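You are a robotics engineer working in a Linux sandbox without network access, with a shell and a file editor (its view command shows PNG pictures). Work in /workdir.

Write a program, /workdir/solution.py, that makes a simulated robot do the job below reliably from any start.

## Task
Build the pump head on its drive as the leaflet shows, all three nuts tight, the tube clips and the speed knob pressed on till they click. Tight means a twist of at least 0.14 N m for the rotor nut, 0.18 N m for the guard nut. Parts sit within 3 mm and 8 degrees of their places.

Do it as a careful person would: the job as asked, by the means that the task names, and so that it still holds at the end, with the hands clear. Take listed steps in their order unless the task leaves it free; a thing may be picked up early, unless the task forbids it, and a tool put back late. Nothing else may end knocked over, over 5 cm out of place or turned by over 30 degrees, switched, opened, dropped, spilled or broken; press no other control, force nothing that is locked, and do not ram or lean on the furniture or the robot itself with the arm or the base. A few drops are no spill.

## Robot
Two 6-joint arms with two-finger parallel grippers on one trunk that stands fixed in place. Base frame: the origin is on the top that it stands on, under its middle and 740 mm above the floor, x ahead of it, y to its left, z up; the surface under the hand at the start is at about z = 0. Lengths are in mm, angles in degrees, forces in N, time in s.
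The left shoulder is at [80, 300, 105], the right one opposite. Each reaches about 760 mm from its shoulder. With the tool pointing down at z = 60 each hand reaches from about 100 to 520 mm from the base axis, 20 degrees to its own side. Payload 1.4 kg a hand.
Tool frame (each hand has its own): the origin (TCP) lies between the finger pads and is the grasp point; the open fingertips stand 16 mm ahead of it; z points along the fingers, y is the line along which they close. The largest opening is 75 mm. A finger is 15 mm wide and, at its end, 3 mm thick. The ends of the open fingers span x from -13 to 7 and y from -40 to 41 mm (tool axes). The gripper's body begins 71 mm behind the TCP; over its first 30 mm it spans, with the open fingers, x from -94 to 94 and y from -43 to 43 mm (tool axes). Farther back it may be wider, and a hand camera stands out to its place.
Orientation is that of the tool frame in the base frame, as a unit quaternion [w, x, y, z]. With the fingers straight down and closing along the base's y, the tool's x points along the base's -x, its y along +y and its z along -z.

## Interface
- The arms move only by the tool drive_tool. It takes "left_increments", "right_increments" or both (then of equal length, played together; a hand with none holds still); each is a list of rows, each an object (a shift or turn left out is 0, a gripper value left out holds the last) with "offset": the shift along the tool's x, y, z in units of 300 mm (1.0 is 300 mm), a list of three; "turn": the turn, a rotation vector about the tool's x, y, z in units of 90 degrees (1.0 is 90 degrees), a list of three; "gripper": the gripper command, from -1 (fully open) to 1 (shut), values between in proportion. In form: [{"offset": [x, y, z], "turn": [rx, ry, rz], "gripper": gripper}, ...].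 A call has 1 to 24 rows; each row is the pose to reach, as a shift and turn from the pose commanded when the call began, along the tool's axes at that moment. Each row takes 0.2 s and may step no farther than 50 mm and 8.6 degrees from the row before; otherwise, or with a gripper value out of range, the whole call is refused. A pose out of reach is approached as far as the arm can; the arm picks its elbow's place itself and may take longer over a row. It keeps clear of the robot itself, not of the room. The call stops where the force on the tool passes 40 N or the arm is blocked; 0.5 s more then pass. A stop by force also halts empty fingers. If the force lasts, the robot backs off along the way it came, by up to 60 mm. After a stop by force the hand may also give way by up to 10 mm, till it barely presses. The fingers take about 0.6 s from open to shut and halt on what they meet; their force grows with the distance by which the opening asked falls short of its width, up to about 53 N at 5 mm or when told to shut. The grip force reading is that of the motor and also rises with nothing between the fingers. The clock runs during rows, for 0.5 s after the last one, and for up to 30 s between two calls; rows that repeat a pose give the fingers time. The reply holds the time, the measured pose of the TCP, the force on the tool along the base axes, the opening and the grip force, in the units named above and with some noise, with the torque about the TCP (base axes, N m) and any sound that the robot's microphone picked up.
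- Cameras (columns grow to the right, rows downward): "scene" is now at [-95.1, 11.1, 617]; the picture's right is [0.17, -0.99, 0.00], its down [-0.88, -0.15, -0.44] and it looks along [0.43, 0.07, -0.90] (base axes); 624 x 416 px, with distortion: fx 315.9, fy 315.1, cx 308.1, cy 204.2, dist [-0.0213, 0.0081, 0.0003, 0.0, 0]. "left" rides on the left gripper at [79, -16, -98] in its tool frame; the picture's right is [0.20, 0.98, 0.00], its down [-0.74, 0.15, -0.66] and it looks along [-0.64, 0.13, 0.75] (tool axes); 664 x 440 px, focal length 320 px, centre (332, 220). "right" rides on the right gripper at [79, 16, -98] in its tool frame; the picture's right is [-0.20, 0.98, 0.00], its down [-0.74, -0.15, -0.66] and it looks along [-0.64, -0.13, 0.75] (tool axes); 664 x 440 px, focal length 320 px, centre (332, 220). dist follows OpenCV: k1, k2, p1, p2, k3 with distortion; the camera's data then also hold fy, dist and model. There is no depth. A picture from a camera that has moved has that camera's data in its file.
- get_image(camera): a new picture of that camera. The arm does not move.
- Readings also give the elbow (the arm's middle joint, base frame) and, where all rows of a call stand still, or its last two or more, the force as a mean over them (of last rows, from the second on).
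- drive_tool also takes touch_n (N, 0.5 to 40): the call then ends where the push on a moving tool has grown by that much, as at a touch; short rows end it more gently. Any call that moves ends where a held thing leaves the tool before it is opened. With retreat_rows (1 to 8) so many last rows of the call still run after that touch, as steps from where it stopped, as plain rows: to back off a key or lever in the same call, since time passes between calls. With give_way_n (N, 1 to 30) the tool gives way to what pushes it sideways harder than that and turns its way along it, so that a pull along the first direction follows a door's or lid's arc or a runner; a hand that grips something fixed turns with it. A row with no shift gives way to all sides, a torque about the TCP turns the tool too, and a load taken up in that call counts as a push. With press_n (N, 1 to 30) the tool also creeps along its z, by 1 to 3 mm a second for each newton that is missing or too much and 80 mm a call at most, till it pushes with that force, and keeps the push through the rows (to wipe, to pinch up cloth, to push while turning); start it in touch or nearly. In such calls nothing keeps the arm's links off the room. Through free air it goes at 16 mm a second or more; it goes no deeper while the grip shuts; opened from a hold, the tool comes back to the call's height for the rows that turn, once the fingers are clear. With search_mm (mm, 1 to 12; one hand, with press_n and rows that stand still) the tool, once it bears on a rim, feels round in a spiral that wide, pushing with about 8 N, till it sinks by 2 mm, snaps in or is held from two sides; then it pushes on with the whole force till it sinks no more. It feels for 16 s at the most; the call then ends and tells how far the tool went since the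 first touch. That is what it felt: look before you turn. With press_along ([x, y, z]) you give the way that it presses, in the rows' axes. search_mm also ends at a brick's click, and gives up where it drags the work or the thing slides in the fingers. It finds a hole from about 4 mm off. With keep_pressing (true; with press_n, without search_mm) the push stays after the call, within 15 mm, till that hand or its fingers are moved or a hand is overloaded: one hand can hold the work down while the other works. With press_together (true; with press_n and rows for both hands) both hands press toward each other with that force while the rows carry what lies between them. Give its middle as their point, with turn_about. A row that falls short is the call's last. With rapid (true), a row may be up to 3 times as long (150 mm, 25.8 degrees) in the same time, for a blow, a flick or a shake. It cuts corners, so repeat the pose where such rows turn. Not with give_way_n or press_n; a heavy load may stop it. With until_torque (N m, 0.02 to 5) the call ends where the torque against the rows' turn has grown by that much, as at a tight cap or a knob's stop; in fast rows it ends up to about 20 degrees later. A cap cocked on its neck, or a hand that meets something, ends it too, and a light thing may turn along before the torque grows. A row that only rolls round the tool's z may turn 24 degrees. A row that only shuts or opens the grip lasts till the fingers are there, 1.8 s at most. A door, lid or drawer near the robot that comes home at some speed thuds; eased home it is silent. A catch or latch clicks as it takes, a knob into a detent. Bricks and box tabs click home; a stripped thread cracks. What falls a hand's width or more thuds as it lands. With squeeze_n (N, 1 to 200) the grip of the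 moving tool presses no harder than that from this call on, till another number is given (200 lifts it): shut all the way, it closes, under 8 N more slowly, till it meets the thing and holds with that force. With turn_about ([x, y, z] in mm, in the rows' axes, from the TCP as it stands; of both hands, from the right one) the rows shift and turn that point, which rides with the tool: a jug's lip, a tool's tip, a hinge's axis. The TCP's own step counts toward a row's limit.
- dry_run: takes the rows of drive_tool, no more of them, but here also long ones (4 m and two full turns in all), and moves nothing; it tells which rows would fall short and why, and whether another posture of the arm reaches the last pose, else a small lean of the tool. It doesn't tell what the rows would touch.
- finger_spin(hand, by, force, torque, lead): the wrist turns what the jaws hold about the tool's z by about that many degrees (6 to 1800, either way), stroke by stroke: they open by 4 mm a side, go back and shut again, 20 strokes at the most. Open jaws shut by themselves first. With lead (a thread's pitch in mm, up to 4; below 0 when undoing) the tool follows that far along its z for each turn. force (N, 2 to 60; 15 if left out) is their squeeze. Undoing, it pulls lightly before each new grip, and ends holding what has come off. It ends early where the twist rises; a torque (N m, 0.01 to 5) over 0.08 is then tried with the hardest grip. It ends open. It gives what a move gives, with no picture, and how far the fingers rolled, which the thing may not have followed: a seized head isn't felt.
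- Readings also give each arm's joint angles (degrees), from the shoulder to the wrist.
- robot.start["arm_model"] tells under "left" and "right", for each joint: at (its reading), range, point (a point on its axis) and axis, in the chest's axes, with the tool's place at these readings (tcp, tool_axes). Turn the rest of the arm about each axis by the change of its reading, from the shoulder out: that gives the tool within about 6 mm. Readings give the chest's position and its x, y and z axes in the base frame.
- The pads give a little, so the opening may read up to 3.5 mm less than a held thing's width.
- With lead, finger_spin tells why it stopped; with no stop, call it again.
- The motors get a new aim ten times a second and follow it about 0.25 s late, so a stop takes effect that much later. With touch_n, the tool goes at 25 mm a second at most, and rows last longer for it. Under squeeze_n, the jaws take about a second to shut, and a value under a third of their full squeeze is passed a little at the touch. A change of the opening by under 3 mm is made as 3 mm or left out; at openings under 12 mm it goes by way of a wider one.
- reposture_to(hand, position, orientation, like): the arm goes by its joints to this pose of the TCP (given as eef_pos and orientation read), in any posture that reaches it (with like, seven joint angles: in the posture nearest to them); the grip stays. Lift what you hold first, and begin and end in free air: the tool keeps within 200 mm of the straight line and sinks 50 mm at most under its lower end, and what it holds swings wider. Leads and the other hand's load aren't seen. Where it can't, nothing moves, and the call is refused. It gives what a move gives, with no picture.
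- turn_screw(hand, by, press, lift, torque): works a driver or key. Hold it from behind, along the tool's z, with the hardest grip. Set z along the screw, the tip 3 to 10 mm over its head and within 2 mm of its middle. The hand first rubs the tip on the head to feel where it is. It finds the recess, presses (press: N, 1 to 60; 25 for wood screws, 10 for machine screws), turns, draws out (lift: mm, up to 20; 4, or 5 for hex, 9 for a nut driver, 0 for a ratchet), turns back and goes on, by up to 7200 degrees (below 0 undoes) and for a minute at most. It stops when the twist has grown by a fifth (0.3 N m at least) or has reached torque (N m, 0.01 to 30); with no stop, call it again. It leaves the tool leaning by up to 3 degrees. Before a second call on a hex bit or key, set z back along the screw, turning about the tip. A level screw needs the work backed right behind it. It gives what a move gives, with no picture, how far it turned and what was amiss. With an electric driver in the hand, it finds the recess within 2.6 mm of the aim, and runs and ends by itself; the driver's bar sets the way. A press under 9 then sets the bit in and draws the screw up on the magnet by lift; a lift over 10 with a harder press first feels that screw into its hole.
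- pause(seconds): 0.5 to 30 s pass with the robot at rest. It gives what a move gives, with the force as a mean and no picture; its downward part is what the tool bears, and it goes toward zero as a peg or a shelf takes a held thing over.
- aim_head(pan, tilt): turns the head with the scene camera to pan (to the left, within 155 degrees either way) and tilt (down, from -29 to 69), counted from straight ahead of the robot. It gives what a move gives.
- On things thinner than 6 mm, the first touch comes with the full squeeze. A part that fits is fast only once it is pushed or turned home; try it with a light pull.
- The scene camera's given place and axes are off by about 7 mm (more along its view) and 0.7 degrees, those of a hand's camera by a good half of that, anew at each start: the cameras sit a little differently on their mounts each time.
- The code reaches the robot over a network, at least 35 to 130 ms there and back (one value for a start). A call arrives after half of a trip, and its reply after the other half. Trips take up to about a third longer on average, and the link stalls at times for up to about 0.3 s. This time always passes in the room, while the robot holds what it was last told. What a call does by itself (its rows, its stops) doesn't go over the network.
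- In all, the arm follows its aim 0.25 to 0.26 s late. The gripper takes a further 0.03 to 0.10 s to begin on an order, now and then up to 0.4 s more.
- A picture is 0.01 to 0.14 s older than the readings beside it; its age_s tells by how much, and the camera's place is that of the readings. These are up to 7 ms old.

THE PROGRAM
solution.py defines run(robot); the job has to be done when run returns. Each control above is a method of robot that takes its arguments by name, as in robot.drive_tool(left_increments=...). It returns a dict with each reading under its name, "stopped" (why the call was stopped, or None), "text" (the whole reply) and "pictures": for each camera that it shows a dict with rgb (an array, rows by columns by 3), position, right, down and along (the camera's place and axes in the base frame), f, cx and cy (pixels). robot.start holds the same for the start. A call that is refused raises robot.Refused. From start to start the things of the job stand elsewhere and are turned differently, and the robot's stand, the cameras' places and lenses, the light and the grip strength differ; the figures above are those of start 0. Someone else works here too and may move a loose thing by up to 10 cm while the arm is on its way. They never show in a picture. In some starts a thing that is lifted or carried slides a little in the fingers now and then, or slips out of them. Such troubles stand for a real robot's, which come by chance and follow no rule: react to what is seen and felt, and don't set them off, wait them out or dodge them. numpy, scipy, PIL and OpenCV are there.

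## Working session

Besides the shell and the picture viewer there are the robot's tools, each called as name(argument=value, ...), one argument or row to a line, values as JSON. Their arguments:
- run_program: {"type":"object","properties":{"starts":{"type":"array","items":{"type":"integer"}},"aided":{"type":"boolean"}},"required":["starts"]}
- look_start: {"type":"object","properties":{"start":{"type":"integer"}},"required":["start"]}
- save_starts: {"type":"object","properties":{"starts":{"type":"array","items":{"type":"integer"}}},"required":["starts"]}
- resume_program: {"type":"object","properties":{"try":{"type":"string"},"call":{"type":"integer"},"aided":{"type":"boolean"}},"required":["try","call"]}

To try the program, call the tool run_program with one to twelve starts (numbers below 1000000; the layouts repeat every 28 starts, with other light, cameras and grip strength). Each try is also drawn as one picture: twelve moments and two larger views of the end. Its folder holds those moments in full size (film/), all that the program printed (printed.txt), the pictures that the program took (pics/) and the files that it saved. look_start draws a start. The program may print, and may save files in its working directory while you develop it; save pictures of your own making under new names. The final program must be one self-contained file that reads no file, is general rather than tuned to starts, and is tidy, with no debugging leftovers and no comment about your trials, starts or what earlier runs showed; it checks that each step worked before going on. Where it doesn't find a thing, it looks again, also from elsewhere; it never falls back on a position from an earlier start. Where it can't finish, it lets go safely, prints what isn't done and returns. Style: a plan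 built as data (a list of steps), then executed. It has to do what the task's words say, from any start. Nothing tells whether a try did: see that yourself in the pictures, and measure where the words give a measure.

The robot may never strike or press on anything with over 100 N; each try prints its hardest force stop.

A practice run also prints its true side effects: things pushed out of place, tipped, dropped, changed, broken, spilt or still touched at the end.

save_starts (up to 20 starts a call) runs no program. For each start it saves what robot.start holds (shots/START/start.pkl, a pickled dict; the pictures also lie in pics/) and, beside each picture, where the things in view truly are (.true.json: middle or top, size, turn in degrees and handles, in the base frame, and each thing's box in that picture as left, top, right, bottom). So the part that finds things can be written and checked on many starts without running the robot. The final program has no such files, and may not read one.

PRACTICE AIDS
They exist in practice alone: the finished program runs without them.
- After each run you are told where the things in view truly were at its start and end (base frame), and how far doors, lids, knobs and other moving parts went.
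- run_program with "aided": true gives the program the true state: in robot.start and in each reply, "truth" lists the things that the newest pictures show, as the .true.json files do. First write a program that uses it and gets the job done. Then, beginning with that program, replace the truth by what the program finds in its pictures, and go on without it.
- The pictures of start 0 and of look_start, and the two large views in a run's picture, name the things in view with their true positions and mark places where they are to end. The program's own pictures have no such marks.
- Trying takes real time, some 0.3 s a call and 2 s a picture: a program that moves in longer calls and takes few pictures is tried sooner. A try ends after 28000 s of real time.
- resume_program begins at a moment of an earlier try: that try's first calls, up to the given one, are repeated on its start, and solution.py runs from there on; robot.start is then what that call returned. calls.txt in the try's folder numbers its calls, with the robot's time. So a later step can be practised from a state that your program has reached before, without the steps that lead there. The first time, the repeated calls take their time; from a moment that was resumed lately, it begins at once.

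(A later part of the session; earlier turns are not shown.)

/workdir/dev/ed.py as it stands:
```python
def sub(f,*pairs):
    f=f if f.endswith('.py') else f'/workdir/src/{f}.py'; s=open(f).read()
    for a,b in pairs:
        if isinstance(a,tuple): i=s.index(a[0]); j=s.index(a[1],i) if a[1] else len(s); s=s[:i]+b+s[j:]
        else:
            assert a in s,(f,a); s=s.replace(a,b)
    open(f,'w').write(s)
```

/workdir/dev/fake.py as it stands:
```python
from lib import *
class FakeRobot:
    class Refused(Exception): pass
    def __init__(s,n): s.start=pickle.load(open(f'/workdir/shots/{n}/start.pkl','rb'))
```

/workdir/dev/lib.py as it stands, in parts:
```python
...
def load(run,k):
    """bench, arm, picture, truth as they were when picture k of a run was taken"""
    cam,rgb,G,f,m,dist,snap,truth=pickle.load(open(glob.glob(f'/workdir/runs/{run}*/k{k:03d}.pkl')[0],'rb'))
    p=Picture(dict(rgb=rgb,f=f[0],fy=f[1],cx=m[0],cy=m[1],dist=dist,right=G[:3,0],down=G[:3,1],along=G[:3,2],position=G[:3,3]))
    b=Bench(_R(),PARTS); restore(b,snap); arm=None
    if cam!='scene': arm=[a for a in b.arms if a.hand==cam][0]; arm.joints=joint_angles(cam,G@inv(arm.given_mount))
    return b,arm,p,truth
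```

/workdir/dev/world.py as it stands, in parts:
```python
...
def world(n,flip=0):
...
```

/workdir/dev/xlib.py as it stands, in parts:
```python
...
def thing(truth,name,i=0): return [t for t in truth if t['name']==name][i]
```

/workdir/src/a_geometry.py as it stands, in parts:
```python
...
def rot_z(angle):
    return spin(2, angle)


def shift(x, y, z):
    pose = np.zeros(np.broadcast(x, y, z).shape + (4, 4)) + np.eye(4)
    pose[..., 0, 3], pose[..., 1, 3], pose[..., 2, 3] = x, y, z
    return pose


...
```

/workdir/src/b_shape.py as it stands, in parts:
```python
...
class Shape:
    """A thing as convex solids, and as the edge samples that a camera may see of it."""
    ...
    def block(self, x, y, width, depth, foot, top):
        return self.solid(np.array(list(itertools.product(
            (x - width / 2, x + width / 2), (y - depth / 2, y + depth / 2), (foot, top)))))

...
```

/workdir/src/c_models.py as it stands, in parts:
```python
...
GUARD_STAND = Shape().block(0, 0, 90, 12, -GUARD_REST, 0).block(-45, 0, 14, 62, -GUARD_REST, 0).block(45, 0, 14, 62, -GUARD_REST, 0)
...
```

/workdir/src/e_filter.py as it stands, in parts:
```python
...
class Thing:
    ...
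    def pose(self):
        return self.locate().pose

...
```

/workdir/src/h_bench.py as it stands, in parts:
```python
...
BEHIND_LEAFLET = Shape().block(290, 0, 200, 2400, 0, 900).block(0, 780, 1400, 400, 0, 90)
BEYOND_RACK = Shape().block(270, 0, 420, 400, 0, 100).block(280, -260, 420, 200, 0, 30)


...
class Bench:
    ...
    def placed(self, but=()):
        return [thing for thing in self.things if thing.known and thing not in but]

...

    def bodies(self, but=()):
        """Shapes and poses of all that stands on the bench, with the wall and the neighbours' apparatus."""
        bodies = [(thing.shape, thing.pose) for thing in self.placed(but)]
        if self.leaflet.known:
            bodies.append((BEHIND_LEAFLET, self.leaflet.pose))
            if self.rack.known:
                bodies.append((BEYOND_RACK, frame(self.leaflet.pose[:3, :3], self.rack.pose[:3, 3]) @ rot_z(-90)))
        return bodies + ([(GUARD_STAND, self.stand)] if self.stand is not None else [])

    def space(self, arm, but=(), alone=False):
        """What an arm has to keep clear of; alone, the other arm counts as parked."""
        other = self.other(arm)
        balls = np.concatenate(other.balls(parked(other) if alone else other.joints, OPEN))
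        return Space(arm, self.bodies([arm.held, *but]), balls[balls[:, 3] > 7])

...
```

```bash
cd /workdir && cat src/k_skills.py
```

```text
# ---------------------------------------------------------------- taking and putting

Seat = namedtuple("Seat", "parent pose entry")


def seat_pose(seat, height=0.0):
    return raised(seat.parent.pose @ seat.pose, height)


def seat_site(seat):
    return Site(seat_pose(seat), (3, 8, seat.entry / 2 + 8, seat.entry + 17), (3, 1.5), 0, 0)


def height_over(thing, seat):
    return thing.pose[2, 3] - seat_pose(seat)[2, 3]


def get_bearings(bench):
    """Finds what stands on the bench, and learns each arm's errors by looking at the drive from several sides."""
    for arm in bench.arms:
        arm.doubt()
        if not bench.drive.known and not np.allclose(arm.joints, parked(arm), atol=10):
            bench.see_fingers(bench.shoot(arm))
            arm.move([np.r_[arm.aim[0], parked(arm)[1:]], parked(arm)], OPEN)
    bench.link.call("aim_head", pan=0, tilt=55)
    bench.link.call("pause", seconds=1)
    bench.hunt(bench.drive)
    for arm in bench.arms:
        earlier, middle = [], apply(bench.drive.pose, [(-10, 0, DECK + 5)])
        for distance in (280, 240, 200, 220):
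            shot = bench.shoot(bench.go_to_view(middle, distance, earlier, [arm], [bench.drive]))
            if not bench.see(shot, bench.drive):
                raise DriveMoved("the drive is not where it was seen")
            bench.see_fingers(shot)
            bench.see_fixtures(shot, [bench.drive])
    bench.survey()


def inspect(bench, thing):
    """Looks at a loose thing from close by until it is clear how it lies, and at what lies around it."""
    earlier, doubts = [], 0
    for _ in range(18):
        if not thing.known:
            bench.hunt(thing)
            earlier, doubts = [], 0
        try:
            shot = bench.view(thing, 150 + 1.2 * thing.shape.radius, earlier)
        except Setback:
            bench.refute(thing)
            continue
        bench.see_fixtures(shot)
        verdict = bench.identify(shot, thing, 6 + 2.5 * doubts)
        if verdict:
            for other in bench.things[len(FIXTURES):]:
                if other.known and not other.seen_close and norm(other.centre - thing.centre) < 130:
                    bench.identify(shot, other, 6)
            return
        doubts += 1 if verdict is None else 2
        if doubts >= 5 and thing.known:
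            bench.refute(thing)
    raise Setback(f"the {thing.name} was not found")


def close_in(bench, arm, aim, things, over, tolerance):
    """Brings a hand down on the pose that aim() gives, after looks at the things from just over it."""
    if not arm.admits(arm.line_rows(aim(), 10)):
        raise Setback("the robot's own body is in the arm's way")
    for attempt in range(3):
        arm.settle(raised(aim(), over), tolerance=tolerance if attempt else 2.5, tries=3)
        for thing, seen in bench.look(arm, things).items():
            if seen is False:
                raise Setback(f"the {thing.name} has moved")
        if norm((arm.pose - aim())[:2, 3]) < 2.5 * tolerance:
            break
    goal = aim()
    if norm((arm.pose - goal)[:2, 3]) > tolerance:
        arm.settle(raised(goal, over), tolerance=0.7 * tolerance, tries=3)
    arm.slide(goal, 6)
    beyond = 0.0
    while arm.pose[2, 3] - goal[2, 3] > 0.8 and beyond < 6:
        beyond += min(arm.pose[2, 3] - goal[2, 3], 3)
        arm.slide(raised(goal, -beyond), 3)
        if arm.reading("force")[2] > 3:
            break
    note("closed in", to_twist(inv(goal) @ arm.pose), arm.reading("force"))
    if arm.pose[2, 3] - goal[2, 3] > 3:
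        raise Setback(f"the fingers came down on something near the {things[-1].name}")
    return goal


def take(bench, thing, leg):
    """Grasps a thing, lifts it and makes sure how it sits in the fingers."""
    arm, grasp = leg.arm, thing.kind.grasps[leg.grasp]
    thing.relabel(leg.take.turn)
    goal, opening = skewed(thing, leg.skew) @ grasp.pose, min(grasp.width + 2 * leg.take.gap, OPEN)
    thing.shunned.append((arm, goal))
    over = np.clip(apply(thing.pose, thing.shape.corners)[:, 2].max() + 5 - apply(goal, (0, 0, 14))[2], 12, 30)
    bench.travel(arm, arm.solve(raised(goal, LIFT[-1])), opening)
    goal = close_in(bench, arm, lambda: skewed(thing, leg.skew) @ grasp.pose, [thing], over, 0.6 + leg.take.gap / 7)
    arm.grip(0, thing.kind.squeeze)
    jammed = leg.skew and 0.8 < arm.opening - grasp.width < opening - grasp.width - 1
    if leg.skew:
        thing.put(skewed(thing, leg.skew * (0.3 if jammed else 1)), (1.5, 1.5, 0.5, 1, 1, abs(leg.skew) / 3))
    thing.hand_to(arm)
    arm.held, arm.grasp, arm.taken_at = thing, grasp._replace(width=arm.opening) if jammed else grasp, goal
    if not holds(arm):
        let_go(arm, None, leg.take.gap)
        thing.distrust()
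        raise Setback(f"the fingers have not closed on the {thing.name}")
    thing.loosen((0.6, 4, 0.6, 3, 1, 3), grasp.point)
    if not leg.skew:
        thing.pin(inv(grasp.pose), (50, 0.3, 50, 0.7, 50, 0.7), grasp.point)
    arm.rise(LIFT[-1])
    check_hold(bench, arm)


def holds(arm):
    return -4.5 < arm.opening - arm.grasp.width < 2.5


def check_hold(bench, arm, things=(), watcher=None):
    """Looks how the held thing sits in the fingers, and at other things; a watching hand's camera helps."""
    if watcher:
        shots = [bench.shoot(arm), bench.shoot(watcher)]
        seen = {**bench.see_all(shots, things), arm.held: bench.see_twice(shots, arm.held)}
    else:
        seen = bench.look(arm, [arm.held, *things])
    if not holds(arm) or seen[arm.held] is False:
        raise Setback(f"the {arm.held.name} has slipped")
    for thing in things:
        if seen[thing] is False:
            raise Setback(f"the {thing.name} has moved")


def let_go(arm, parent, gap_=3):
    arm.held.hand_to(parent)
    arm.held = None
    arm.grip(min(max(arm.grasp.width, arm.opening) + 2 * gap_, OPEN))
    arm.rise(LIFT[-1])


def carrying(arm, pose):
    """The tool's pose that puts the held thing at a pose."""
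    return pose @ inv(arm.held.within_parent().pose)


def set_down(bench, arm, goal, floor, gap_):
    """Puts the held thing on a surface with the hand over a pose, and lets it find its rest."""
    thing = arm.held
    lowest = apply(goal @ thing.within_parent().pose, thing.shape.corners)[:, 2].min()
    goal = raised(goal, max(floor - lowest, floor + 1 - apply(goal, LOWEST[2:, :3])[:, 2].min()))
    bench.travel(arm, arm.solve(raised(goal, LIFT[-1])))
    arm.settle(raised(goal, 12), tolerance=1.5, tries=2)
    arm.slide(raised(goal, -1), 4)
    note("set down", to_twist(inv(goal) @ arm.pose), arm.reading("force"))
    let_go(arm, None, gap_)
    thing.loosen((4, 4, 1, 3, 3, 5))
    thing.set_loose()


def rest_goal(leg):
    """The tool's pose that puts the held thing on a resting site, leaning if the hand can't tilt far enough."""
    rest = leg.site.pose @ leg.put.turn
    goal = carrying(leg.arm, rest)
    pivot = apply(inv(goal) @ rest, leg.arm.grasp.point)
    return goal @ shift(*pivot) @ rot_y(-leg.put.lean) @ shift(*-pivot)


def fetch(bench, thing, seat):
    """Gets a thing into a hand with a grasp that reaches its seat."""
    for _ in range(6):
        inspect(bench, thing)
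        end = seat_site(seat)
        leg = next_leg(bench, thing, end)
        if leg is None:
            break
        note("leg", leg.arm.hand, thing.kind.grasps[leg.grasp][1:], leg.skew, leg.take.gap, leg.put.lean, leg.site.pose[:3, 3])
        take(bench, thing, leg)
        if leg.site is end and np.isfinite(present_hold(bench.space(leg.arm, alone=True), end).cost):
            return leg.arm
        if leg.site is end or joint_room(leg.arm.solve(raised(rest_goal(leg), np.array(LIFT)))).min() < 1.5:
            leg = unloading(bench, leg.arm)
        set_down(bench, leg.arm, rest_goal(leg), 0, leg.put.gap)
    raise Setback(f"no grasp brings the {thing.name} to its seat")


def put_back(bench, arm):
    """Puts the held thing back where it was taken or, failing that, on a free place."""
    other, corners = bench.other(arm), arm.held.shape.corners
    with suppress(Setback):
        bench.travel(other, parked(other))
    arm.rise(70)
    with suppress(Setback):
        set_down(bench, arm, arm.taken_at, apply(arm.taken_at @ inv(arm.grasp.pose), corners)[:, 2].min(), 5)
    if arm.held:
        leg = unloading(bench, arm)
        set_down(bench, arm, rest_goal(leg), 0, leg.put.gap)


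def free_hands(bench):
    """Gets the hands empty and clear after a setback."""
    for arm in sorted(bench.arms, key=lambda arm: bool(arm.held)):
        if arm.held:
            arm.grip(0, arm.held.kind.squeeze)
        if arm.held and arm.opening < 1.5:
            arm.lose()
        if arm.held:
            put_back(bench, arm)
        elif not np.allclose(arm.joints, parked(arm), atol=10):
            if arm.reading("finger_force") > 3 and arm.opening > 1.5:
                arm.grip(min(arm.opening + 8, OPEN))
            arm.rise(30)


# ---------------------------------------------------------------- laying on

SEARCH = [(0, 0), (-1.2, 0), (0, 0), (1.2, 0), (-0.6, 1.0), (-0.6, -1.0), (-2.4, 0), (2.4, 0)]
SLACK_SEATED = (2, 2, 5, 4, 4, 5)


def post_watcher(bench, watcher, thing, seat, earlier):
    """Has the free hand look from the side at where the other brings a thing, as one camera can't tell its distance."""
    try:
        bench.go_to_view(thing.outposts + (seat.entry + 4 - height_over(thing, seat)) * UP, 260, earlier, [watcher], [thing])
    except Setback:
        return None
    return watcher


def engage(bench, arm, seat):
    """Brings the held thing over its seat and a little way on. Gives the seat in the like turn that it has chosen."""
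    thing = arm.held
    seat = seat._replace(pose=seat.pose @ present_hold(bench.space(arm, alone=True), seat_site(seat)).turn)
    watcher, earlier, beneath = None, [], [bench.drive, seat.parent]

    def hover(pose, tolerance):
        if bench.space(arm, alone=True).room(arm.solve(carrying(arm, pose)[None]), arm.opening)[0] < -3:
            raise Setback(f"the {thing.name} sits too badly in the fingers to reach its seat")
        arm.settle(carrying(arm, pose), thing.within_parent().pose[:3, 3], tolerance)
        check_hold(bench, arm, beneath, watcher)

    bench.travel(arm, arm.solve(carrying(arm, seat_pose(seat, seat.entry + 16))))
    for attempt, (ahead, aside) in enumerate(SEARCH):
        if attempt % 3 == (0 if thing.small else 1):
            watcher = post_watcher(bench, bench.other(arm), thing, seat, earlier) or watcher
        if attempt % 3 == 0:
            hover(seat_pose(seat, seat.entry + 10), 1.5)
        offset = shift(*(-unit(arm.pose[:3, 0] * (1, 1, 0)) * ahead + unit(arm.pose[:3, 1] * (1, 1, 0)) * aside))
        for _ in range(4):
            hover(offset @ seat_pose(seat, seat.entry + 4), 0.45)
            miss = to_twist(inv(offset @ seat_pose(seat, seat.entry + 4)) @ thing.pose)
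            note("miss", miss)
            if norm(miss[:2]) < 0.6 and norm(miss[3:]) < 1.2:
                break
        arm.slide(carrying(arm, offset @ seat_pose(seat, seat.entry - 8)), 3)
        for radius in (0, 2, 4):
            wiggle(arm, radius, 0)
            note("down", radius, to_twist(inv(seat_pose(seat, seat.entry)) @ thing.pose), arm.reading("force"))
            if height_over(thing, seat) < seat.entry - 4:
                bench.travel(bench.other(arm), parked(bench.other(arm)))
                return seat
        arm.slide(carrying(arm, seat_pose(seat, seat.entry + 10)), 8)
    raise Setback(f"the {thing.name} did not go onto its seat")


def wiggle(arm, radius, twist):
    """Circles the command and twists it to and fro about the held thing's axis, keeping the push."""
    if radius:
        pivot, aim = shift(*arm.held.pose[:3, 3]), arm.frames(arm.aim)[6]
        turns = np.radians(np.arange(1, 13) * 60)
        swell = np.minimum(np.arange(1, 13) / 2, 1) * np.minimum(np.arange(11, -1, -1) / 4, 1)
        circling = shift(radius * swell * np.cos(turns), radius * swell * np.sin(turns), 0)
        rows = arm.solve(circling @ pivot @ rot_z(twist * swell * np.sin(turns * 0.75)) @ inv(pivot) @ aim)
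        if joint_room(rows).min() > 0:
            arm.play_rows(rows)


def sink(arm, seat, rest):
    """Lowers a thing that has gone onto its seat, down to the height at which it comes to rest or as far as it goes."""
    thing, stuck = arm.held, 0
    while stuck < 4:
        goal = max(height_over(thing, seat) - 15, rest - 3 - 2 * stuck)
        arm.slide(carrying(arm, seat_pose(seat, goal)), 5)
        note("sink", round(goal, 1), to_twist(inv(seat_pose(seat)) @ thing.pose), arm.reading("force"))
        if height_over(thing, seat) < rest + 2.2:
            return
        if height_over(thing, seat) > goal + 5:
            stuck += 1
            wiggle(arm, 1.5, 2.5 * stuck)
    arm.slide(arm.pose, 5)


def misfit(thing, seat):
    """How far a thing lies beside its seat and over it, and by how much it is turned from the nearest like turn."""
    pose = inv(seat_pose(seat)) @ thing.pose
    turned = angle_between(pose[:3, 2] * np.sign(pose[2, 2]), UP) if len(thing.kind.turns) > 4 else gap(thing.kind.turns, pose)[1].min()
    centre = apply(pose, thing.shape.centre) - thing.shape.centre
    return norm(centre[:2]), centre[2], turned


def confirm(bench, arm, thing, seat, highest):
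    """Makes sure by sight that a thing sits on its seat, no higher than given; if not, it counts as loose again."""
    earlier = []
    for attempt in range(3):
        shot = bench.view(thing, 170, earlier, [arm]) if attempt else bench.shoot(arm)
        for beneath in dict.fromkeys([bench.drive, seat.parent]):
            bench.see(shot, beneath)
        if bench.see(shot, thing, [SLACK_SEATED]):
            aside, over, turned = misfit(thing, seat)
            note("misfit", thing.name, np.array([aside, over, turned]))
            if aside < 2.3 and -2.5 < over < highest and turned < 6:
                return
    thing.set_loose()
    raise Setback(f"the {thing.name} does not sit on its seat")


def lay_on(bench, thing, seat, rest):
    """Fetches a thing and lays it on its seat, on which it comes to rest at a height."""
    arm = fetch(bench, thing, seat)
    seat = engage(bench, arm, seat)
    sink(arm, seat, rest)
    drop = max(height_over(thing, seat) - rest - 2, 0)
    let_go(arm, seat.parent)
    thing.loosen((1, 1, 2 + drop, 2, 2, 2))
    thing.pin(raised(seat.pose, rest), (0.25, 0.25, 1 + rest / 3 + drop, 0.4, 0.4, 3))
    confirm(bench, arm, thing, seat, rest + 2)
    if not rest:
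        turned = heading((inv(seat.pose) @ thing.within_parent().pose)[:3, 0])
        thing.put(seat.pose @ rot_z(turned), (0.4, 0.4, 0.2, 0.2, 0.2, 1.5), seat.parent)


# ---------------------------------------------------------------- pressing home

PRESS_OPENING, PRESS_FORCES = 8.0, (8, 14, 19, 24, 29, 34)


def press_pose(thing, bearing, tilt):
    """The tool's pose with the lowest edges of the fingertips on the middle of a thing's top."""
    top = apply(thing.pose, (0, 0, thing.shape.corners[:, 2].max()))
    return shift(*top) @ pointing(bearing, tilt) @ shift(-np.clip(0.5 * tilt, -6, 6), 0, -13.7)


def press_home(bench, thing, seat):
    """Pushes on a thing's top with the fingertips, harder and harder, till it clicks."""
    options = []
    across = (-30, -15, 0, 15, 30, 150, 165, 180, 195, 210) if "clip" in thing.name else range(0, 360, 15)
    bearings = heading(thing.pose[:3, 1]) + np.array(across)
    for arm, tilt in itertools.product(bench.arms, (0, -10, 10, 20, 30, 40)):
        poses = press_pose(thing, bearings, tilt)
        costs = posture_costs(arm, poses, (25,)) + crowding_costs(bench.space(arm, [thing], alone=True), poses, (-3, 5, 25), PRESS_OPENING)
        pushing = arm.pushing(poses, PRESS_FORCES[-1])
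        costs += np.where(joint_room(pushing) > 2, norm(np.nan_to_num(pushing - arm.solve(poses))[:, 3:], axis=1) / 3 + abs(tilt) / 8, np.inf)
        options.append((costs.min(), arm, bearings[costs.argmin()], tilt))
    cost, arm, bearing, tilt = min(options, key=lambda option: option[0])
    note("press with", arm.hand, round(bearing), tilt, round(cost, 1))
    if not np.isfinite(cost):
        raise Setback(f"the hands have no room to press the {thing.name}")
    bench.travel(arm, arm.solve(raised(press_pose(thing, bearing, tilt), 25)), PRESS_OPENING)
    goal = close_in(bench, arm, lambda: press_pose(thing, bearing, tilt), [bench.drive, thing], 8, 0.8)
    for force in PRESS_FORCES:
        sunk = raised(goal, min(arm.pose[2, 3] - goal[2, 3], 0))
        free = arm.play_rows(np.linspace(arm.aim, arm.pushing(sunk, force), 5)[[1, 2, 3, 4, 4]])
        note("pressed", force, to_twist(shift(*-goal[:3, 3]) @ arm.pose @ inv(goal) @ shift(*goal[:3, 3])), arm.reading("force"), bench.link.sounds)
        if not free or clicked(bench):
            break
    arm.play_rows(np.linspace(arm.aim, arm.solve(raised(goal, 6)), 6)[1:])
    arm.rise(20)
    thing.loosen((0.3, 0.3, 2, 0.5, 0.5, 0.5))
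    confirm(bench, arm, thing, seat, 2 if clicked(bench) else seat.entry)
    if not clicked(bench):
        raise Setback(f"the {thing.name} has not clicked")


def clicked(bench):
    return any("snap" in sound or "click" in sound for sound in bench.link.sounds)


# ---------------------------------------------------------------- screwing down

Sweep = namedtuple("Sweep", "arm tilt bearings")
PITCH, NUT_OPENING = 1.0, 40.0
LIGHT_GRIP, FIRM_GRIP, HARDEST_GRIP = 10, 25, 200
TIGHT_READING = 0.42


def nut_grip(nut_pose, bearings, tilt):
    return shift(*apply(nut_pose, (0, 0, 11.5))) @ pointing(bearings, tilt) @ shift(0, 0, -8)


def best_sweep(bench, nut, seat):
    """The arm, the tilt and the bearings, in clockwise order, that turn a nut farthest in one stroke."""
    bearings, best = np.arange(350, -360, -10.0), (0, None)
    for arm in bench.arms:
        space = bench.space(arm, [nut], alone=True)
        for tilt in (0, 10, -10, 20, 30):
            joints = arm.solve(raised(nut_grip(seat_pose(seat), bearings, tilt), np.array([[0], [8], [32]])))
            fit = (joint_room(joints[:2]).min(axis=0) > 6) & (space.room(joints[0], NUT_OPENING + 2, far=6) > 2)
            for good, run in itertools.groupby(range(len(bearings)), fit.__getitem__):
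                run = list(run)
                if good and joint_room(joints[2, run]).max() > 4:
                    best = max(best, (len(run) - abs(tilt) / 4, Sweep(arm, tilt, bearings[run])), key=lambda option: option[0])
    if best[0] < 3:
        raise Setback(f"the hands have no room to turn the {nut.name}")
    return best[1]


class Spanner:
    """A hand that turns a nut on its post, stroke by stroke."""

    def __init__(self, bench, nut, seat):
        self.bench, self.nut, self.seat = bench, nut, seat
        self.arm, self.tilt, bearings = best_sweep(bench, nut, seat)
        self.first, self.last = bearings[0], bearings[-1]
        self.clear = bearings[joint_room(self.arm.solve(self.pose(bearings, 32))).clip(max=12).argmax()]
        note("sweep", self.arm.hand, self.tilt, self.first, self.last, self.clear)

    def pose(self, bearing, height):
        return raised(nut_grip(seat_pose(self.seat), bearing, self.tilt), height)

    @property
    def height(self):
        return height_over(self.nut, self.seat)

    @property
    def bearing(self):
        middle = (self.first + self.last) / 2
        return middle + wrap(heading(self.arm.pose[:3, 1]) - 90 - middle)

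    def arrive(self):
        self.bench.travel(self.arm, self.arm.solve(self.pose(self.clear, 32)), NUT_OPENING)
        close_in(self.bench, self.arm, lambda: self.pose(self.clear, self.height), [self.bench.drive, self.nut], 14, 0.8)

    def swing(self, end, step, push=0.0, **options):
        """Turns the hand about the post to a bearing; with a push it follows the thread. Tells whether it got there."""
        start = self.bearing
        bearings = np.linspace(start, end, int(abs(end - start) / step) + 2)[1:]
        heights = np.maximum(self.height + bool(push) * PITCH * (bearings - start) / 360, 0) - push
        return self.arm.play_rows(self.arm.solve(self.pose(bearings, heights)), rapid=True, **options)

    def take_grip(self, bearing, squeeze):
        if not self.swing(bearing, 15):
            raise Setback("the hand met something")
        self.arm.grip(0, squeeze)
        if not 20 < self.arm.opening < 30:
            raise Setback(f"the fingers have not closed on the {self.nut.name}")

    def release(self):
        """Lets go, and looks how far down the nut is."""
        self.arm.grip(NUT_OPENING)
        self.nut.loosen((0.1, 0.1, 0.6, 0.1, 0.1, 0.1))
        if self.bench.look(self.arm, [self.bench.drive, self.nut])[self.nut] is False:
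            raise Setback(f"the {self.nut.name} is not where it was")
        note("height", round(self.height, 2))

    def stroke(self, start, end, squeeze):
        """Turns the nut from one bearing toward another, and gives the turn."""
        self.take_grip(start, squeeze)
        start = self.bearing
        self.swing(end, 15, 1.5, until_torque=0.25)
        turned = start - self.bearing
        note("stroke", round(turned), self.arm.reading("wrist_torque"), self.arm.reading("force"), self.arm.opening)
        self.release()
        return turned

    def run_down(self):
        """Spins the nut till it is near its seat. If it doesn't follow the thread, it is backed off and gripped harder."""
        stroke_lead = PITCH * (self.first - self.last) / 360
        for squeeze in (LIGHT_GRIP, FIRM_GRIP, FIRM_GRIP):
            lowest, idle = self.height, 0
            while idle < 1.5 * PITCH / stroke_lead + 1:
                if self.height < stroke_lead + 0.3:
                    return
                self.stroke(self.first, self.last, squeeze)
                lowest, idle = (self.height, 0) if self.height < lowest - 0.5 * PITCH else (lowest, idle + 1)
            if self.height < 2:
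                return
            self.stroke(self.last, self.first, FIRM_GRIP)
        raise Setback(f"the {self.nut.name} does not follow its thread")

    def creep(self):
        """Turns on in small steps while the nut resists. Tells whether the twist has shown it to be tight."""
        start = self.bearing
        for bearing in np.arange(start - 2, max(start - 40, self.last - 3), -2):
            self.arm.play_rows(self.arm.solve(self.pose(np.full(3, bearing), self.height)))
            twist = self.arm.reading("wrist_torque")[2]
            note("creep", round(start - bearing), round(start - self.bearing, 1), twist)
            if twist >= TIGHT_READING:
                return True
        return False

    def tighten(self):
        """Turns the nut slowly with the hardest grip till it is tight."""
        for _ in range(int(1200 / (self.first - self.last)) + 3):
            self.take_grip(self.first, HARDEST_GRIP)
            tight = False
            while not tight and self.bearing > self.last + 4 and not self.swing(self.last, 6, 1.5, until_torque=0.15):
                tight = self.creep()
            self.release()
            if tight:
                return
        raise Setback(f"the {self.nut.name} has not come tight")

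    def leave(self):
        self.swing(self.clear, 15)
        self.arm.rise(30)


def screw_down(bench, nut, seat):
    """Runs a nut down its thread and tightens it."""
    spanner = Spanner(bench, nut, seat)
    spanner.arrive()
    spanner.run_down()
    spanner.tighten()
    spanner.leave()
    if spanner.height > 1.5:
        raise Setback(f"the {nut.name} is tight before it has reached its seat")
```

```bash
cd /workdir && cat dev/t_sill2.py dev/t_rack.py dev/t_chain.py dev/world.py; python - <<'E'
import json,glob
for n in range(28):
    f=sorted(glob.glob(f'shots/{n}/pics/*scene*.true.json'))[0]
    t=json.load(open(f))
    if n==0: print(json.dumps(t)[:1500])
E
```

```text
from lib import *
import lib,re; lib.note=lambda *a:None
ims=[]; seen=set()
for f in sorted(glob.glob('/workdir/runs/02[02]*/notes.txt')):
    run=f.split('/')[-2]; n=int(run[-3:])%28
    if n in seen: continue
    seen.add(n)
    ks=[int(m.group(1)) for l in open(f) if (m:=re.match(r"\[\d+ t\d+ p(\d+)\]\s+search",l))]
    b,arm,p,T=load(run,[k for k in ks if k>8][0]); E=(Estimate.exact(p.given_pose)@b.filter.twist(b.head_mount)).pose
    if arm or not b.leaflet.known: print(run,'no leaflet'); continue
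    im=cv2.resize(p.rgb[:,:,::-1].astype('u1'),None,fx=1.5,fy=1.5,interpolation=cv2.INTER_CUBIC); L=b.leaflet.pose
    for x,z,c in ((153,198,(0,0,255)),(153,158,(0,255,0)),(225,0,(255,0,0))):
        P=apply(inv(E)@L,np.array([(x,y,z) for y in range(-900,900,30)],float))
        for q in p.project(P)[p.shows(P)]: cv2.circle(im,tuple(((q+.5)*1.5).astype(int)),1,c,-1)
    ims.append(label(cv2.resize(im[:300],(624,200)),f'{n} {L[0,3]:.0f} {L[1,3]:.0f} {heading(L[:3,0]):.0f}'))
ims+=[0*ims[0]]*(-len(ims)%3); cv2.imwrite('v.png',np.vstack([np.hstack(ims[i:i+3]) for i in range(0,len(ims),3)]))
from lib import *
import lib,re; lib.note=lambda *a:None
for f in sorted(glob.glob('/workdir/runs/0[12][0289]*/notes.txt')):
    run=f.split('/')[-2]; out=[]
    ks=[int(m.group(1)) for l in open(f) if (m:=re.match(r"\[\d+ t\d+ p(\d+)\]\s+search",l))]
    try: b,arm,p,T=load(run,[k for k in ks if k>8][0]+1)
    except Exception as e: continue
    r=b.rack; print(int(run[-3:])%28,(r.pose[:2,3].round().astype(int).tolist(),round(wrap(heading(r.pose[:3,0])+90,180),1)) if r.known else None,'' if b.leaflet.known else 'NOLEAF',end=' | ')
from world import *
import lib; lib.note=print
def chain(n,name):
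    b=world(n)
    for s in PLAN:
        if s.part==name: break
        mount(b,s)
    t=b.named(name); end=seat_site(seat_of(b,s)); print('==',n,name)
    for _ in range(5):
        leg=next_leg(b,t,end)
        if leg is None: print('none'); return
        g=t.kind.grasps[leg.grasp]; P=skewed(t,leg.skew)@leg.take.turn@g.pose; Q=leg.site.pose@leg.put.turn@g.pose@rot_y(-leg.put.lean)
        wt=lambda P: (round(np.degrees(np.arctan2(-P[2,0],-P[2,2]))),leg.arm.solve(P).round().astype(int).tolist())
        print(' ',leg.arm.hand,g[1:],'skew',leg.skew,'take',wt(P),round(leg.take.cost),leg.take.gap,'put',wt(Q),round(leg.put.cost),'lean',leg.put.lean,leg.site.pose[:3,3].round(),leg.site.pose[2,:3].round())
        if leg.site is end: return
        t.put(leg.site.pose,np.ones(6))
for a in sys.argv[1:]: n,name=a.split(':'); chain(int(n),name.replace('_',' '))
from fake import *
N={'pump drive':'drive','pump rotor':'rotor','rotor plate':'plate','roller':'roller','rotor nut':'brass nut','guard nut':'black nut','tube track':'track','rotor guard':'guard','speed knob':'knob','blue tube clip':'blue clip','red tube clip':'red clip'}
W=pickle.load(open('/workdir/dev/world.pkl','rb'))
def world(n,flip=0):
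    b=Bench(FakeRobot(n),PARTS); w=W[n]
    for a in b.arms: a.joints=parked(a); a.command=tool_pose(a.hand,a.joints)
    for k,v in w['fix'].items():
        if k!='drive': b.named(k).put(v if (n,k)!=(15,'leaflet') else shift(505,150,0)@rot_z(-6),np.ones(6))
    for t in w['T']:
        if t['name'] not in N: continue
        th=next(x for x in b.things if x.kind is KINDS[N[t['name']]] and not x.known)
        tilt=t['tilt']; turn=np.eye(4)
        if tilt>10:
            if 'clip' in th.name: turn=rot_z(180*flip)@(rot_x(180) if tilt>150 else rot_x(90) if t['foot_top_z'][1]-t['foot_top_z'][0]<18.5 else rot_y(90))
            else: turn=rot_z(180*flip)@rot_y(tilt)
        st=resting(th.shape,turn); z=t['centre'][2]-apply(st,th.shape.centre)[2]
        if th.name=='drive' or abs(z)<3: z=0
        th.put(shift(*t['centre'][:2],z)@rot_z(t['yaw'])@st,np.ones(6)); th.seen_close=True
        if th.name=='guard': b.stand=th.pose
    return b
def seat_of(b,s): return Seat(b.named(s.parent),s.pose,s.entry)
def mount(b,s): b.named(s.part).put(s.pose,np.ones(6),b.named(s.parent))
{"time_s": 0.0, "things": [{"name": "pump drive", "centre": [370.0, 55.0, 57.0], "size": [225.0, 140.0, 113.0], "yaw": 92.0, "tilt": 0, "foot_top_z": [0.0, 113.0], "box": [267, 101, 374, 172]}, {"name": "pump rotor", "centre": [252.0, 237.0, 17.0], "size": [50.0, 50.0, 34.0], "yaw": 157.0, "tilt": 0, "foot_top_z": [0.0, 34.0], "box": [219, 156, 250, 187]}, {"name": "rotor plate", "centre": [132.0, 216.0, 4.0], "size": [50.0, 50.0, 8.0], "yaw": -118.0, "tilt": 0, "foot_top_z": [0.0, 8.0], "box": [212, 208, 246, 239]}, {"name": "tube track", "centre": [414.0, 383.0, 19.0], "size": [146.0, 83.0, 37.0], "yaw": 104.0, "tilt": 0, "foot_top_z": [0.0, 37.0], "box": [162, 89, 225, 126]}, {"name": "rotor guard", "centre":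 [244.0, 78.0, 14.0], "size": [156.0, 56.0, 8.0], "yaw": -89.0, "tilt": 0, "foot_top_z": [10.0, 18.0], "box": [265, 169, 340, 201]}, {"name": "roller", "centre": [476.0, -36.0, 9.0], "size": [22.0, 22.0, 18.0], "yaw": -14.0, "tilt": 0, "foot_top_z": [0.0, 18.0], "box": [359, 107, 368, 110]}, {"name": "roller", "centre": [187.0, 105.0, 9.0], "size": [22.0, 22.0, 18.0], "yaw": -10.0, "tilt": 0, "foot_top_z": [0.0, 18.0], "box": [281, 200, 292, 212]}, {"name": "roller", "centre": [522.0, -191.0, 9.0], "size": [22.0, 22.0, 18.0], "yaw": 89.0, "tilt": 0, "foot_top_z": [0.0, 18.0], "box": [420, 101, 431, 112]}, {"name": "roller", "centre": [426.0, -160.0, 23.0], "size": [22.0, 22.0, 18.0], "yaw": -41.0, "tilt": 0, "foot_top_z": [14.0, 32.0], "box": [409, 124, 421, 137]}, {"n
```

```bash
cd /workdir && cat src/f_arm.py
```

```text
# ---------------------------------------------------------------- the arms

class Setback(Exception):
    """An action has not worked out and is to be tried afresh."""


class DriveMoved(Setback):
    """The drive is not where it was."""


class FellShort(Setback):
    """The robot would not let an arm go all the way."""


OPEN = 75.0
ROW_STEP, ROW_TURN, ROWS = 46.0, 8.0, 24
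PLAY = np.array([0.09, 0.07, 0.09, 0.12, 0.12, 0.15])
COMPLIANCE = np.array([0.72, 0.72, 0.72, 5.2, 5.2, 5.2])
TYPICAL_POSTURE = np.array([0.0, 25, 10, -40, 0, 0])
ARM_ERRORS = (((1, 1, 1, 2.7, 2.7, 2.7), 0), ((0, 0.03, 0.06, 0.1, 0.35, 0), (0, 0.04, 0.1, 0.17, 0.6, 0)),
              ((7, 5, 4, 0.5, 0.5, 0.1), 0), (PLAY, 0), ((3, 3, 3, 0.4, 0.4, 0.4), 0))
PRELOAD, GREATEST_LAG = np.array([0.7, 1.0, 1.3, 1.2, 1.0, 1.0]), 3.5


class Link:
    """The calls to the robot, and its newest readings."""

    def __init__(self, robot):
        self.robot, self.readings, self.sounds = robot, robot.start, []

    def call(self, name, **arguments):
        try:
            reply = getattr(self.robot, name)(**arguments)
        except self.robot.Refused as refusal:
            raise Setback(f"{name} was refused: {refusal}") from refusal
        if "left_eef_pos" in reply:
            self.readings = reply
        if reply.get("heard"):
            self.sounds.append(str(reply["heard"]))
        return reply

    def picture(self, camera):
        return Picture(self.call("get_image", camera=camera)["pictures"][camera])


def paced(poses, speed):
    """Shares of a path for rows that start and end gently."""
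    distances, angles = gap(poses[:-1], poses[1:])
    effort = np.r_[0, np.cumsum(np.maximum(distances / ROW_STEP, angles / ROW_TURN) + 1e-6)]
    steps = np.r_[0.5, np.ones(max(int(np.ceil(effort[-1] / speed - 0.9)), 0)), 0.4]
    return np.interp(np.cumsum(steps) / steps.sum() * effort[-1], effort, np.arange(len(poses)))


def along(path, places):
    return np.stack([np.interp(places, np.arange(len(path)), column) for column in np.transpose(path)], axis=-1)


class Arm:
    """One arm. Joint angles are those that it reads; poses are true ones, as far as the filter knows them."""

    def __init__(self, link, filter_, hand):
        self.link, self.filter, self.hand = link, filter_, hand
        self.offset, self.flex, self.base, self.play, self.mount = (filter_.add(*error) for error in ARM_ERRORS)
        self.given_mount = inv(self.read_pose()) @ Picture(link.readings["pictures"][hand]).given_pose
        self.command, self.lag = self.read_pose(), np.zeros(6)
        self.joints = joint_angles(hand, self.command)
        self.held = self.grasp = self.taken_at = None
        self.barred = []

    def doubt(self):
        """Takes the arm's errors to be as uncertain as at first."""
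        for block, (sigmas, _) in zip((self.offset, self.flex, self.base, self.play, self.mount), ARM_ERRORS):
            self.filter.renew(block, np.diag(np.square(sigmas)), self.filter.mean[block].copy())

    def reading(self, name):
        return self.link.readings[f"{self.hand}_{name}"]

    def read_pose(self):
        w, x, y, z = self.reading("orientation")
        return frame(Rotation.from_quat([x, y, z, w]).as_matrix(), self.reading("eef_pos"))

    @property
    def opening(self):
        return float(self.reading("opening"))

    @property
    def aim(self):
        """The joint angles at which the present command would come to rest in free air."""
        return joint_angles(self.hand, self.command) + self.lag

    def _error(self, joints):
        mean = self.filter.mean
        return mean[self.offset] + mean[self.play] + mean[self.flex] * gravity_torques(joints)

    def _footing(self):
        base = shift(*arm_base(self.hand))
        return Estimate.exact(base) @ self.filter.twist(self.base) @ Estimate.exact(inv(base))

    def frames(self, joints):
        return self._footing().pose @ np.array(link_frames(self.hand, joints + self._error(joints)))

    def solve(self, poses, rounds=1):
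        """The joint angles for poses; each round follows the arm's sag more closely."""
        true = joint_angles(self.hand, inv(self._footing().pose) @ poses)
        joints = true - self._error(TYPICAL_POSTURE)
        for _ in range(rounds):
            joints = true - self._error(joints)
        return joints

    def locate(self):
        frames = link_frames(self.hand, self.joints + self._error(self.joints))
        turns = np.array([adjoint(inv(frames[6]) @ frames[i])[:, 3 + JOINT_AXES[i]] for i in range(6)]).T
        slope = np.zeros((6, STATES))
        slope[:, self.offset] = slope[:, self.play] = turns
        slope[:, self.flex] = turns * gravity_torques(self.joints)
        return self._footing() @ Estimate(frames[6], slope)

    @property
    def pose(self):
        return self.frames(self.joints)[6]

    def lens(self):
        """The camera in the tool's frame."""
        return Estimate.exact(self.given_mount) @ self.filter.twist(self.mount)

    def camera(self):
        return self.locate() @ self.lens()

    def picture(self):
        picture = self.link.picture(self.hand)
        self.joints = joint_angles(self.hand, picture.given_pose @ inv(self.given_mount))
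        return picture

    def lose(self):
        thing, self.held = self.held, None
        thing.set_loose()
        return thing

    def balls(self, joints, opening, load=None):
        """Balls that fill the hand with its load, the wrist, and the forearm with the upper arm."""
        frames = self.frames(joints)
        hand = hand_balls(self.hand, opening)
        groups = [(6, hand if load is None else np.concatenate([hand, load]))] + list(LINK_BALLS.items())
        return [np.concatenate([apply(frames[link], balls[:, :3]),
                                np.broadcast_to(balls[:, 3:], frames.shape[1:-2] + (len(balls), 1))], axis=-1)
                for link, balls in groups]

    def _commands(self, rows):
        return tool_pose(self.hand, np.clip(np.asarray(rows) - self.lag, JOINT_LOW, JOINT_HIGH))

    def _increments(self, poses):
        twists = to_twist(inv(self.command) @ poses)
        for before, turn in zip(twists[:, 3:], twists[1:, 3:]):
            if norm(turn) > 90 and turn @ before < 0:
                turn *= 1 - 360 / norm(turn)
        return [{"offset": (twist[:3] / 300).tolist(), "turn": (twist[3:] / 90).tolist()} for twist in twists]

    def admits(self, rows):
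        """Asks the robot whether it would let the arm through these rows, and bars the first that it wouldn't."""
        rows = np.asarray(rows)[np.unique(np.linspace(0, len(rows) - 1, ROWS).round().astype(int))]
        increments = self._increments(self._commands(rows))
        objection = re.search(r"\(row (\d+): the arm would meet", self.link.call("dry_run", **{f"{self.hand}_increments": increments})["text"])
        if objection:
            self.barred.append(rows[int(objection.group(1)) - 1])
        return not objection

    def play_rows(self, rows, opening=None, **options):
        """Runs rows of joint angles; tells whether all of them ran. A row that falls short is a setback."""
        if joint_room(np.asarray(rows)).min() < -12:
            raise Setback("a move is out of the arm's reach")
        poses = self._commands(rows)
        for first in range(0, len(poses), ROWS):
            some = poses[first:first + ROWS]
            increments = self._increments(some)
            if opening is not None:
                increments[0]["gripper"] = float(np.clip(1 - 2 * opening / OPEN, -1, 1))
            reply = self.link.call("drive_tool", **{f"{self.hand}_increments": increments}, **options)
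            before, self.command = self.joints, some[-1]
            self.joints = joint_angles(self.hand, self.read_pose())
            self.filter.fade(self.play, 0.95 * np.exp(-np.abs(self.joints - before).max() / 15), PLAY)
            short = any("out of reach" in key for key in reply)
            if short or reply["stopped"]:
                self.command, self.lag = self.read_pose(), np.zeros(6)
            if short:
                self.barred.append(joint_angles(self.hand, some[-1]))
                raise FellShort("the arm fell short of a pose")
            if self.held and "left the tool" in str(reply["stopped"]):
                raise Setback(f"the {self.lose().name} has slipped out of the fingers")
            if reply["stopped"]:
                return False
        return True

    def rows_through(self, waypoints, speed=1.0):
        """Rows from the present aim through joint angles, slowing down at each of them."""
        rows, start = [], self.aim
        for end in waypoints:
            path = np.linspace(start, end, 40)
            rows.extend(along(path, paced(tool_pose(self.hand, path), speed)))
            start = end
        return rows

    def move(self, waypoints, opening=None, speed=1.0):
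        if not self.play_rows(self.rows_through(waypoints, speed), opening):
            raise Setback("the arm met something on its way")

    def line_rows(self, goal, step):
        """Rows on the straight way from the present aim to a pose."""
        start = self.frames(self.aim)[6]
        distance, angle = gap(start, goal)
        count = int(max(distance / step, angle / (ROW_TURN * min(step / 15, 1)))) + 1
        rows = self.solve(np.array([blend(start, goal, (i + 1) / count) for i in range(count)]))
        if joint_room(rows).min() < 0:
            raise Setback("a straight move is out of the arm's reach")
        return rows

    def slide(self, goal, step=12.0, opening=None):
        if not self.play_rows(self.line_rows(goal, step), opening):
            raise Setback("the hand met something")

    def rise(self, height):
        """Goes straight up by a height, or by as much of it as is in reach."""
        poses = raised(self.pose, np.arange(3, height + 1, 3))
        in_reach = np.cumprod(joint_room(self.solve(poses)) > 1.5).sum()
        if in_reach:
            with suppress(FellShort):
                self.slide(poses[in_reach - 1], 12)

    def pushing(self, poses, force):
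        """The joint angles to aim at for the soft arm to stay at poses while it pushes down with a force."""
        joints = self.solve(poses)
        frames = link_frames(self.hand, joints)
        torques = [np.sum(np.cross(frames[6][..., :3, 3] - link[..., :3, 3], -1e-3 * force * UP) * link[..., :3, axis], axis=-1)
                   for link, axis in zip(frames, JOINT_AXES)]
        return joints + COMPLIANCE * np.stack(torques, axis=-1)

    def grip(self, opening, squeeze=200):
        self.play_rows([self.aim], opening, squeeze_n=squeeze)

    def settle(self, goal, point=(0, 0, 8), tolerance=0.5, tries=4):
        """Comes down onto a pose with the friction of every joint taken up the same way, and learns what is left."""
        joints, above = self.solve(np.array([goal, raised(goal, 7)]))
        rise = np.nan_to_num(above - joints)
        preload = np.where(rise < -0.15, -1, 1) * np.maximum(np.abs(rise), PRELOAD)
        if joint_room(joints) < 0:
            raise Setback("a pose is out of the arm's reach")
        for _ in range(tries):
            rows = self.rows_through([joints + preload], 0.5) + [joints + preload * share for share in (0.7, 0.45, 0.2, 0)]
            if not self.play_rows(rows):
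                raise Setback("the hand met something")
            miss = apply(self.pose, point) - apply(goal, point)
            good = norm(miss * (1, 1, 0.4)) < tolerance and gap(self.pose, goal)[1] < 1.5 * tolerance
            self.lag = np.clip(self.lag + (self.joints - joints) * (1.0 if good else 0.85), -GREATEST_LAG, GREATEST_LAG)
            if good:
                break
        return miss
```

```bash
cd /workdir && cp -r src src_021 && cat dev/ed.py && cat > dev/e43.py <<'E'
from ed import sub
sub('h_bench',
 ('''BEYOND_RACK = Shape().block(270, 0, 420, 400, 0, 100).block(280, -260, 420, 200, 0, 30)
''','''BEYOND_RACK = Shape().block(0, -270, 400, 420, 0, 100).block(-260, -280, 200, 420, 0, 30)
WINDOW_SILL = Shape().block(70, 0, 140, 2400, 145, 210)
'''),
 (('''    def bodies(self, but=()):''','''    def space(self, arm'''),
  '''    def surroundings(self):
        """The wall with its sill and the neighbours' apparatus, placed by the leaflet and the rack."""
        if not self.leaflet.known:
            return []
        leaflet = self.leaflet.pose
        if not self.rack.known:
            return [(BEHIND_LEAFLET, leaflet), (WINDOW_SILL, leaflet @ shift(120, 0, 0))]
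        rack = max(self.rack.pose @ rot_z([90, -90]), key=lambda pose: pose[:3, 0] @ leaflet[:3, 0])
        return [(BEHIND_LEAFLET, leaflet), (BEYOND_RACK, rack), (WINDOW_SILL, rack @ shift(260, 0, 0))]

    def bodies(self, but=()):
        """Shapes and poses of all that stands on the bench and around it."""
        bodies = [(thing.shape, thing.pose) for thing in self.placed(but)] + self.surroundings()
        return bodies + ([(GUARD_STAND, self.stand)] if self.stand is not None else [])

'''))
E
cd dev && python e43.py && cd .. && diff src/h_bench.py src_021/h_bench.py; python - <<'E'
import pickle,numpy as np
W=pickle.load(open('/workdir/dev/world.pkl','rb'))
for n in range(28):
    w=W[n]; 
    L=w['fix'].get('leaflet'); R=w['fix'].get('rack')
    far=[(t['name'],t['centre'][:2]) for t in w['T'] if t['centre'][0]>520 and t['size'][0]<160]
    print(n,None if L is None else L[:2,3].round(),None if R is None else R[:2,3].round(),far)
E
```

```text
def sub(f,*pairs):
    f=f if f.endswith('.py') else f'/workdir/src/{f}.py'; s=open(f).read()
    for a,b in pairs:
        if isinstance(a,tuple): i=s.index(a[0]); j=s.index(a[1],i) if a[1] else len(s); s=s[:i]+b+s[j:]
        else:
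            assert a in s,(f,a); s=s.replace(a,b)
    open(f,'w').write(s)
18,19c18
< BEYOND_RACK = Shape().block(0, -270, 400, 420, 0, 100).block(-260, -280, 200, 420, 0, 30)
< WINDOW_SILL = Shape().block(70, 0, 140, 2400, 145, 210)
---
> BEYOND_RACK = Shape().block(270, 0, 420, 400, 0, 100).block(280, -260, 420, 200, 0, 30)
46,55d44
<     def surroundings(self):
<         """The wall with its sill and the neighbours' apparatus, placed by the leaflet and the rack."""
<         if not self.leaflet.known:
<             return []
<         leaflet = self.leaflet.pose
<         if not self.rack.known:
<             return [(BEHIND_LEAFLET, leaflet), (WINDOW_SILL, leaflet @ shift(120, 0, 0))]
<         rack = max(self.rack.pose @ rot_z([90, -90]), key=lambda pose: pose[:3, 0] @ leaflet[:3, 0])
<         return [(BEHIND_LEAFLET, leaflet), (BEYOND_RACK, rack), (WINDOW_SILL, rack @ shift(260, 0, 0))]
< 
57,58c46,51
<         """Shapes and poses of all that stands on the bench and around it."""
<         bodies = [(thing.shape, thing.pose) for thing in self.placed(but)] + self.surroundings()
---
>         """Shapes and poses of all that stands on the bench, with the wall and the neighbours' apparatus."""
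>         bodies = [(thing.shape, thing.pose) for thing in self.placed(but)]
>         if self.leaflet.known:
>             bodies.append((BEHIND_LEAFLET, self.leaflet.pose))
>             if self.rack.known:
>                 bodies.append((BEYOND_RACK, frame(self.leaflet.pose[:3, :3], self.rack.pose[:3, 3]) @ rot_z(-90)))
0 [497.  93.] [ 366. -361.] [('roller', [522.0, -191.0])]
1 [489.  92.] [ 375. -365.] []
2 [509.  81.] [ 374. -369.] [('roller', [545.0, -210.0])]
3 [514.  66.] None [('guard nut', [545.0, -194.0])]
4 [509. 103.] [ 386. -356.] []
5 [520.  -4.] None []
6 [484.  72.] None [('roller', [552.0, -178.0])]
7 [454.  51.] None [('roller', [640.0, -138.0]), ('blue tube clip', [683.0, -214.0]), ('peg board', [537.0, -205.0])]
8 [509. 131.] [ 377. -363.] [('roller', [534.0, -157.0])]
9 [505. 104.] [ 387. -360.] []
10 [514.  48.] [ 389. -360.] [('tube track', [603.0, 363.0])]
11 [515.  77.] [ 389. -358.] [('roller', [553.0, -177.0])]
12 [ 500. -106.] None [('tube track', [543.0, 302.0])]
13 [501. -60.] None [('red tube clip', [556.0, -334.0])]
14 [516. -51.] None [('guard nut', [533.0, -323.0])]
15 [643. 172.] None [('blue tube clip', [539.0, -185.0])]
16 [518. -21.] None []
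17 [515. 103.] None [('tube track', [527.0, 416.0]), ('blue tube clip', [579.0, -177.0])]
18 [475.  46.] None [('blue tube clip', [541.0, -256.0])]
19 [499.  75.] [ 388. -367.] []
20 [514. -18.] None [('roller', [541.0, -295.0])]
21 [512.  84.] [ 379. -361.] [('blue tube clip', [612.0, -179.0])]
22 [511.  82.] [ 390. -355.] []
23 [ 502. -103.] None []
24 [479. 145.] [ 391. -366.] []
25 [521. -16.] None [('guard nut', [537.0, -301.0])]
26 [524. -10.] None []
27 [509.  78.] [ 393. -357.] []
```

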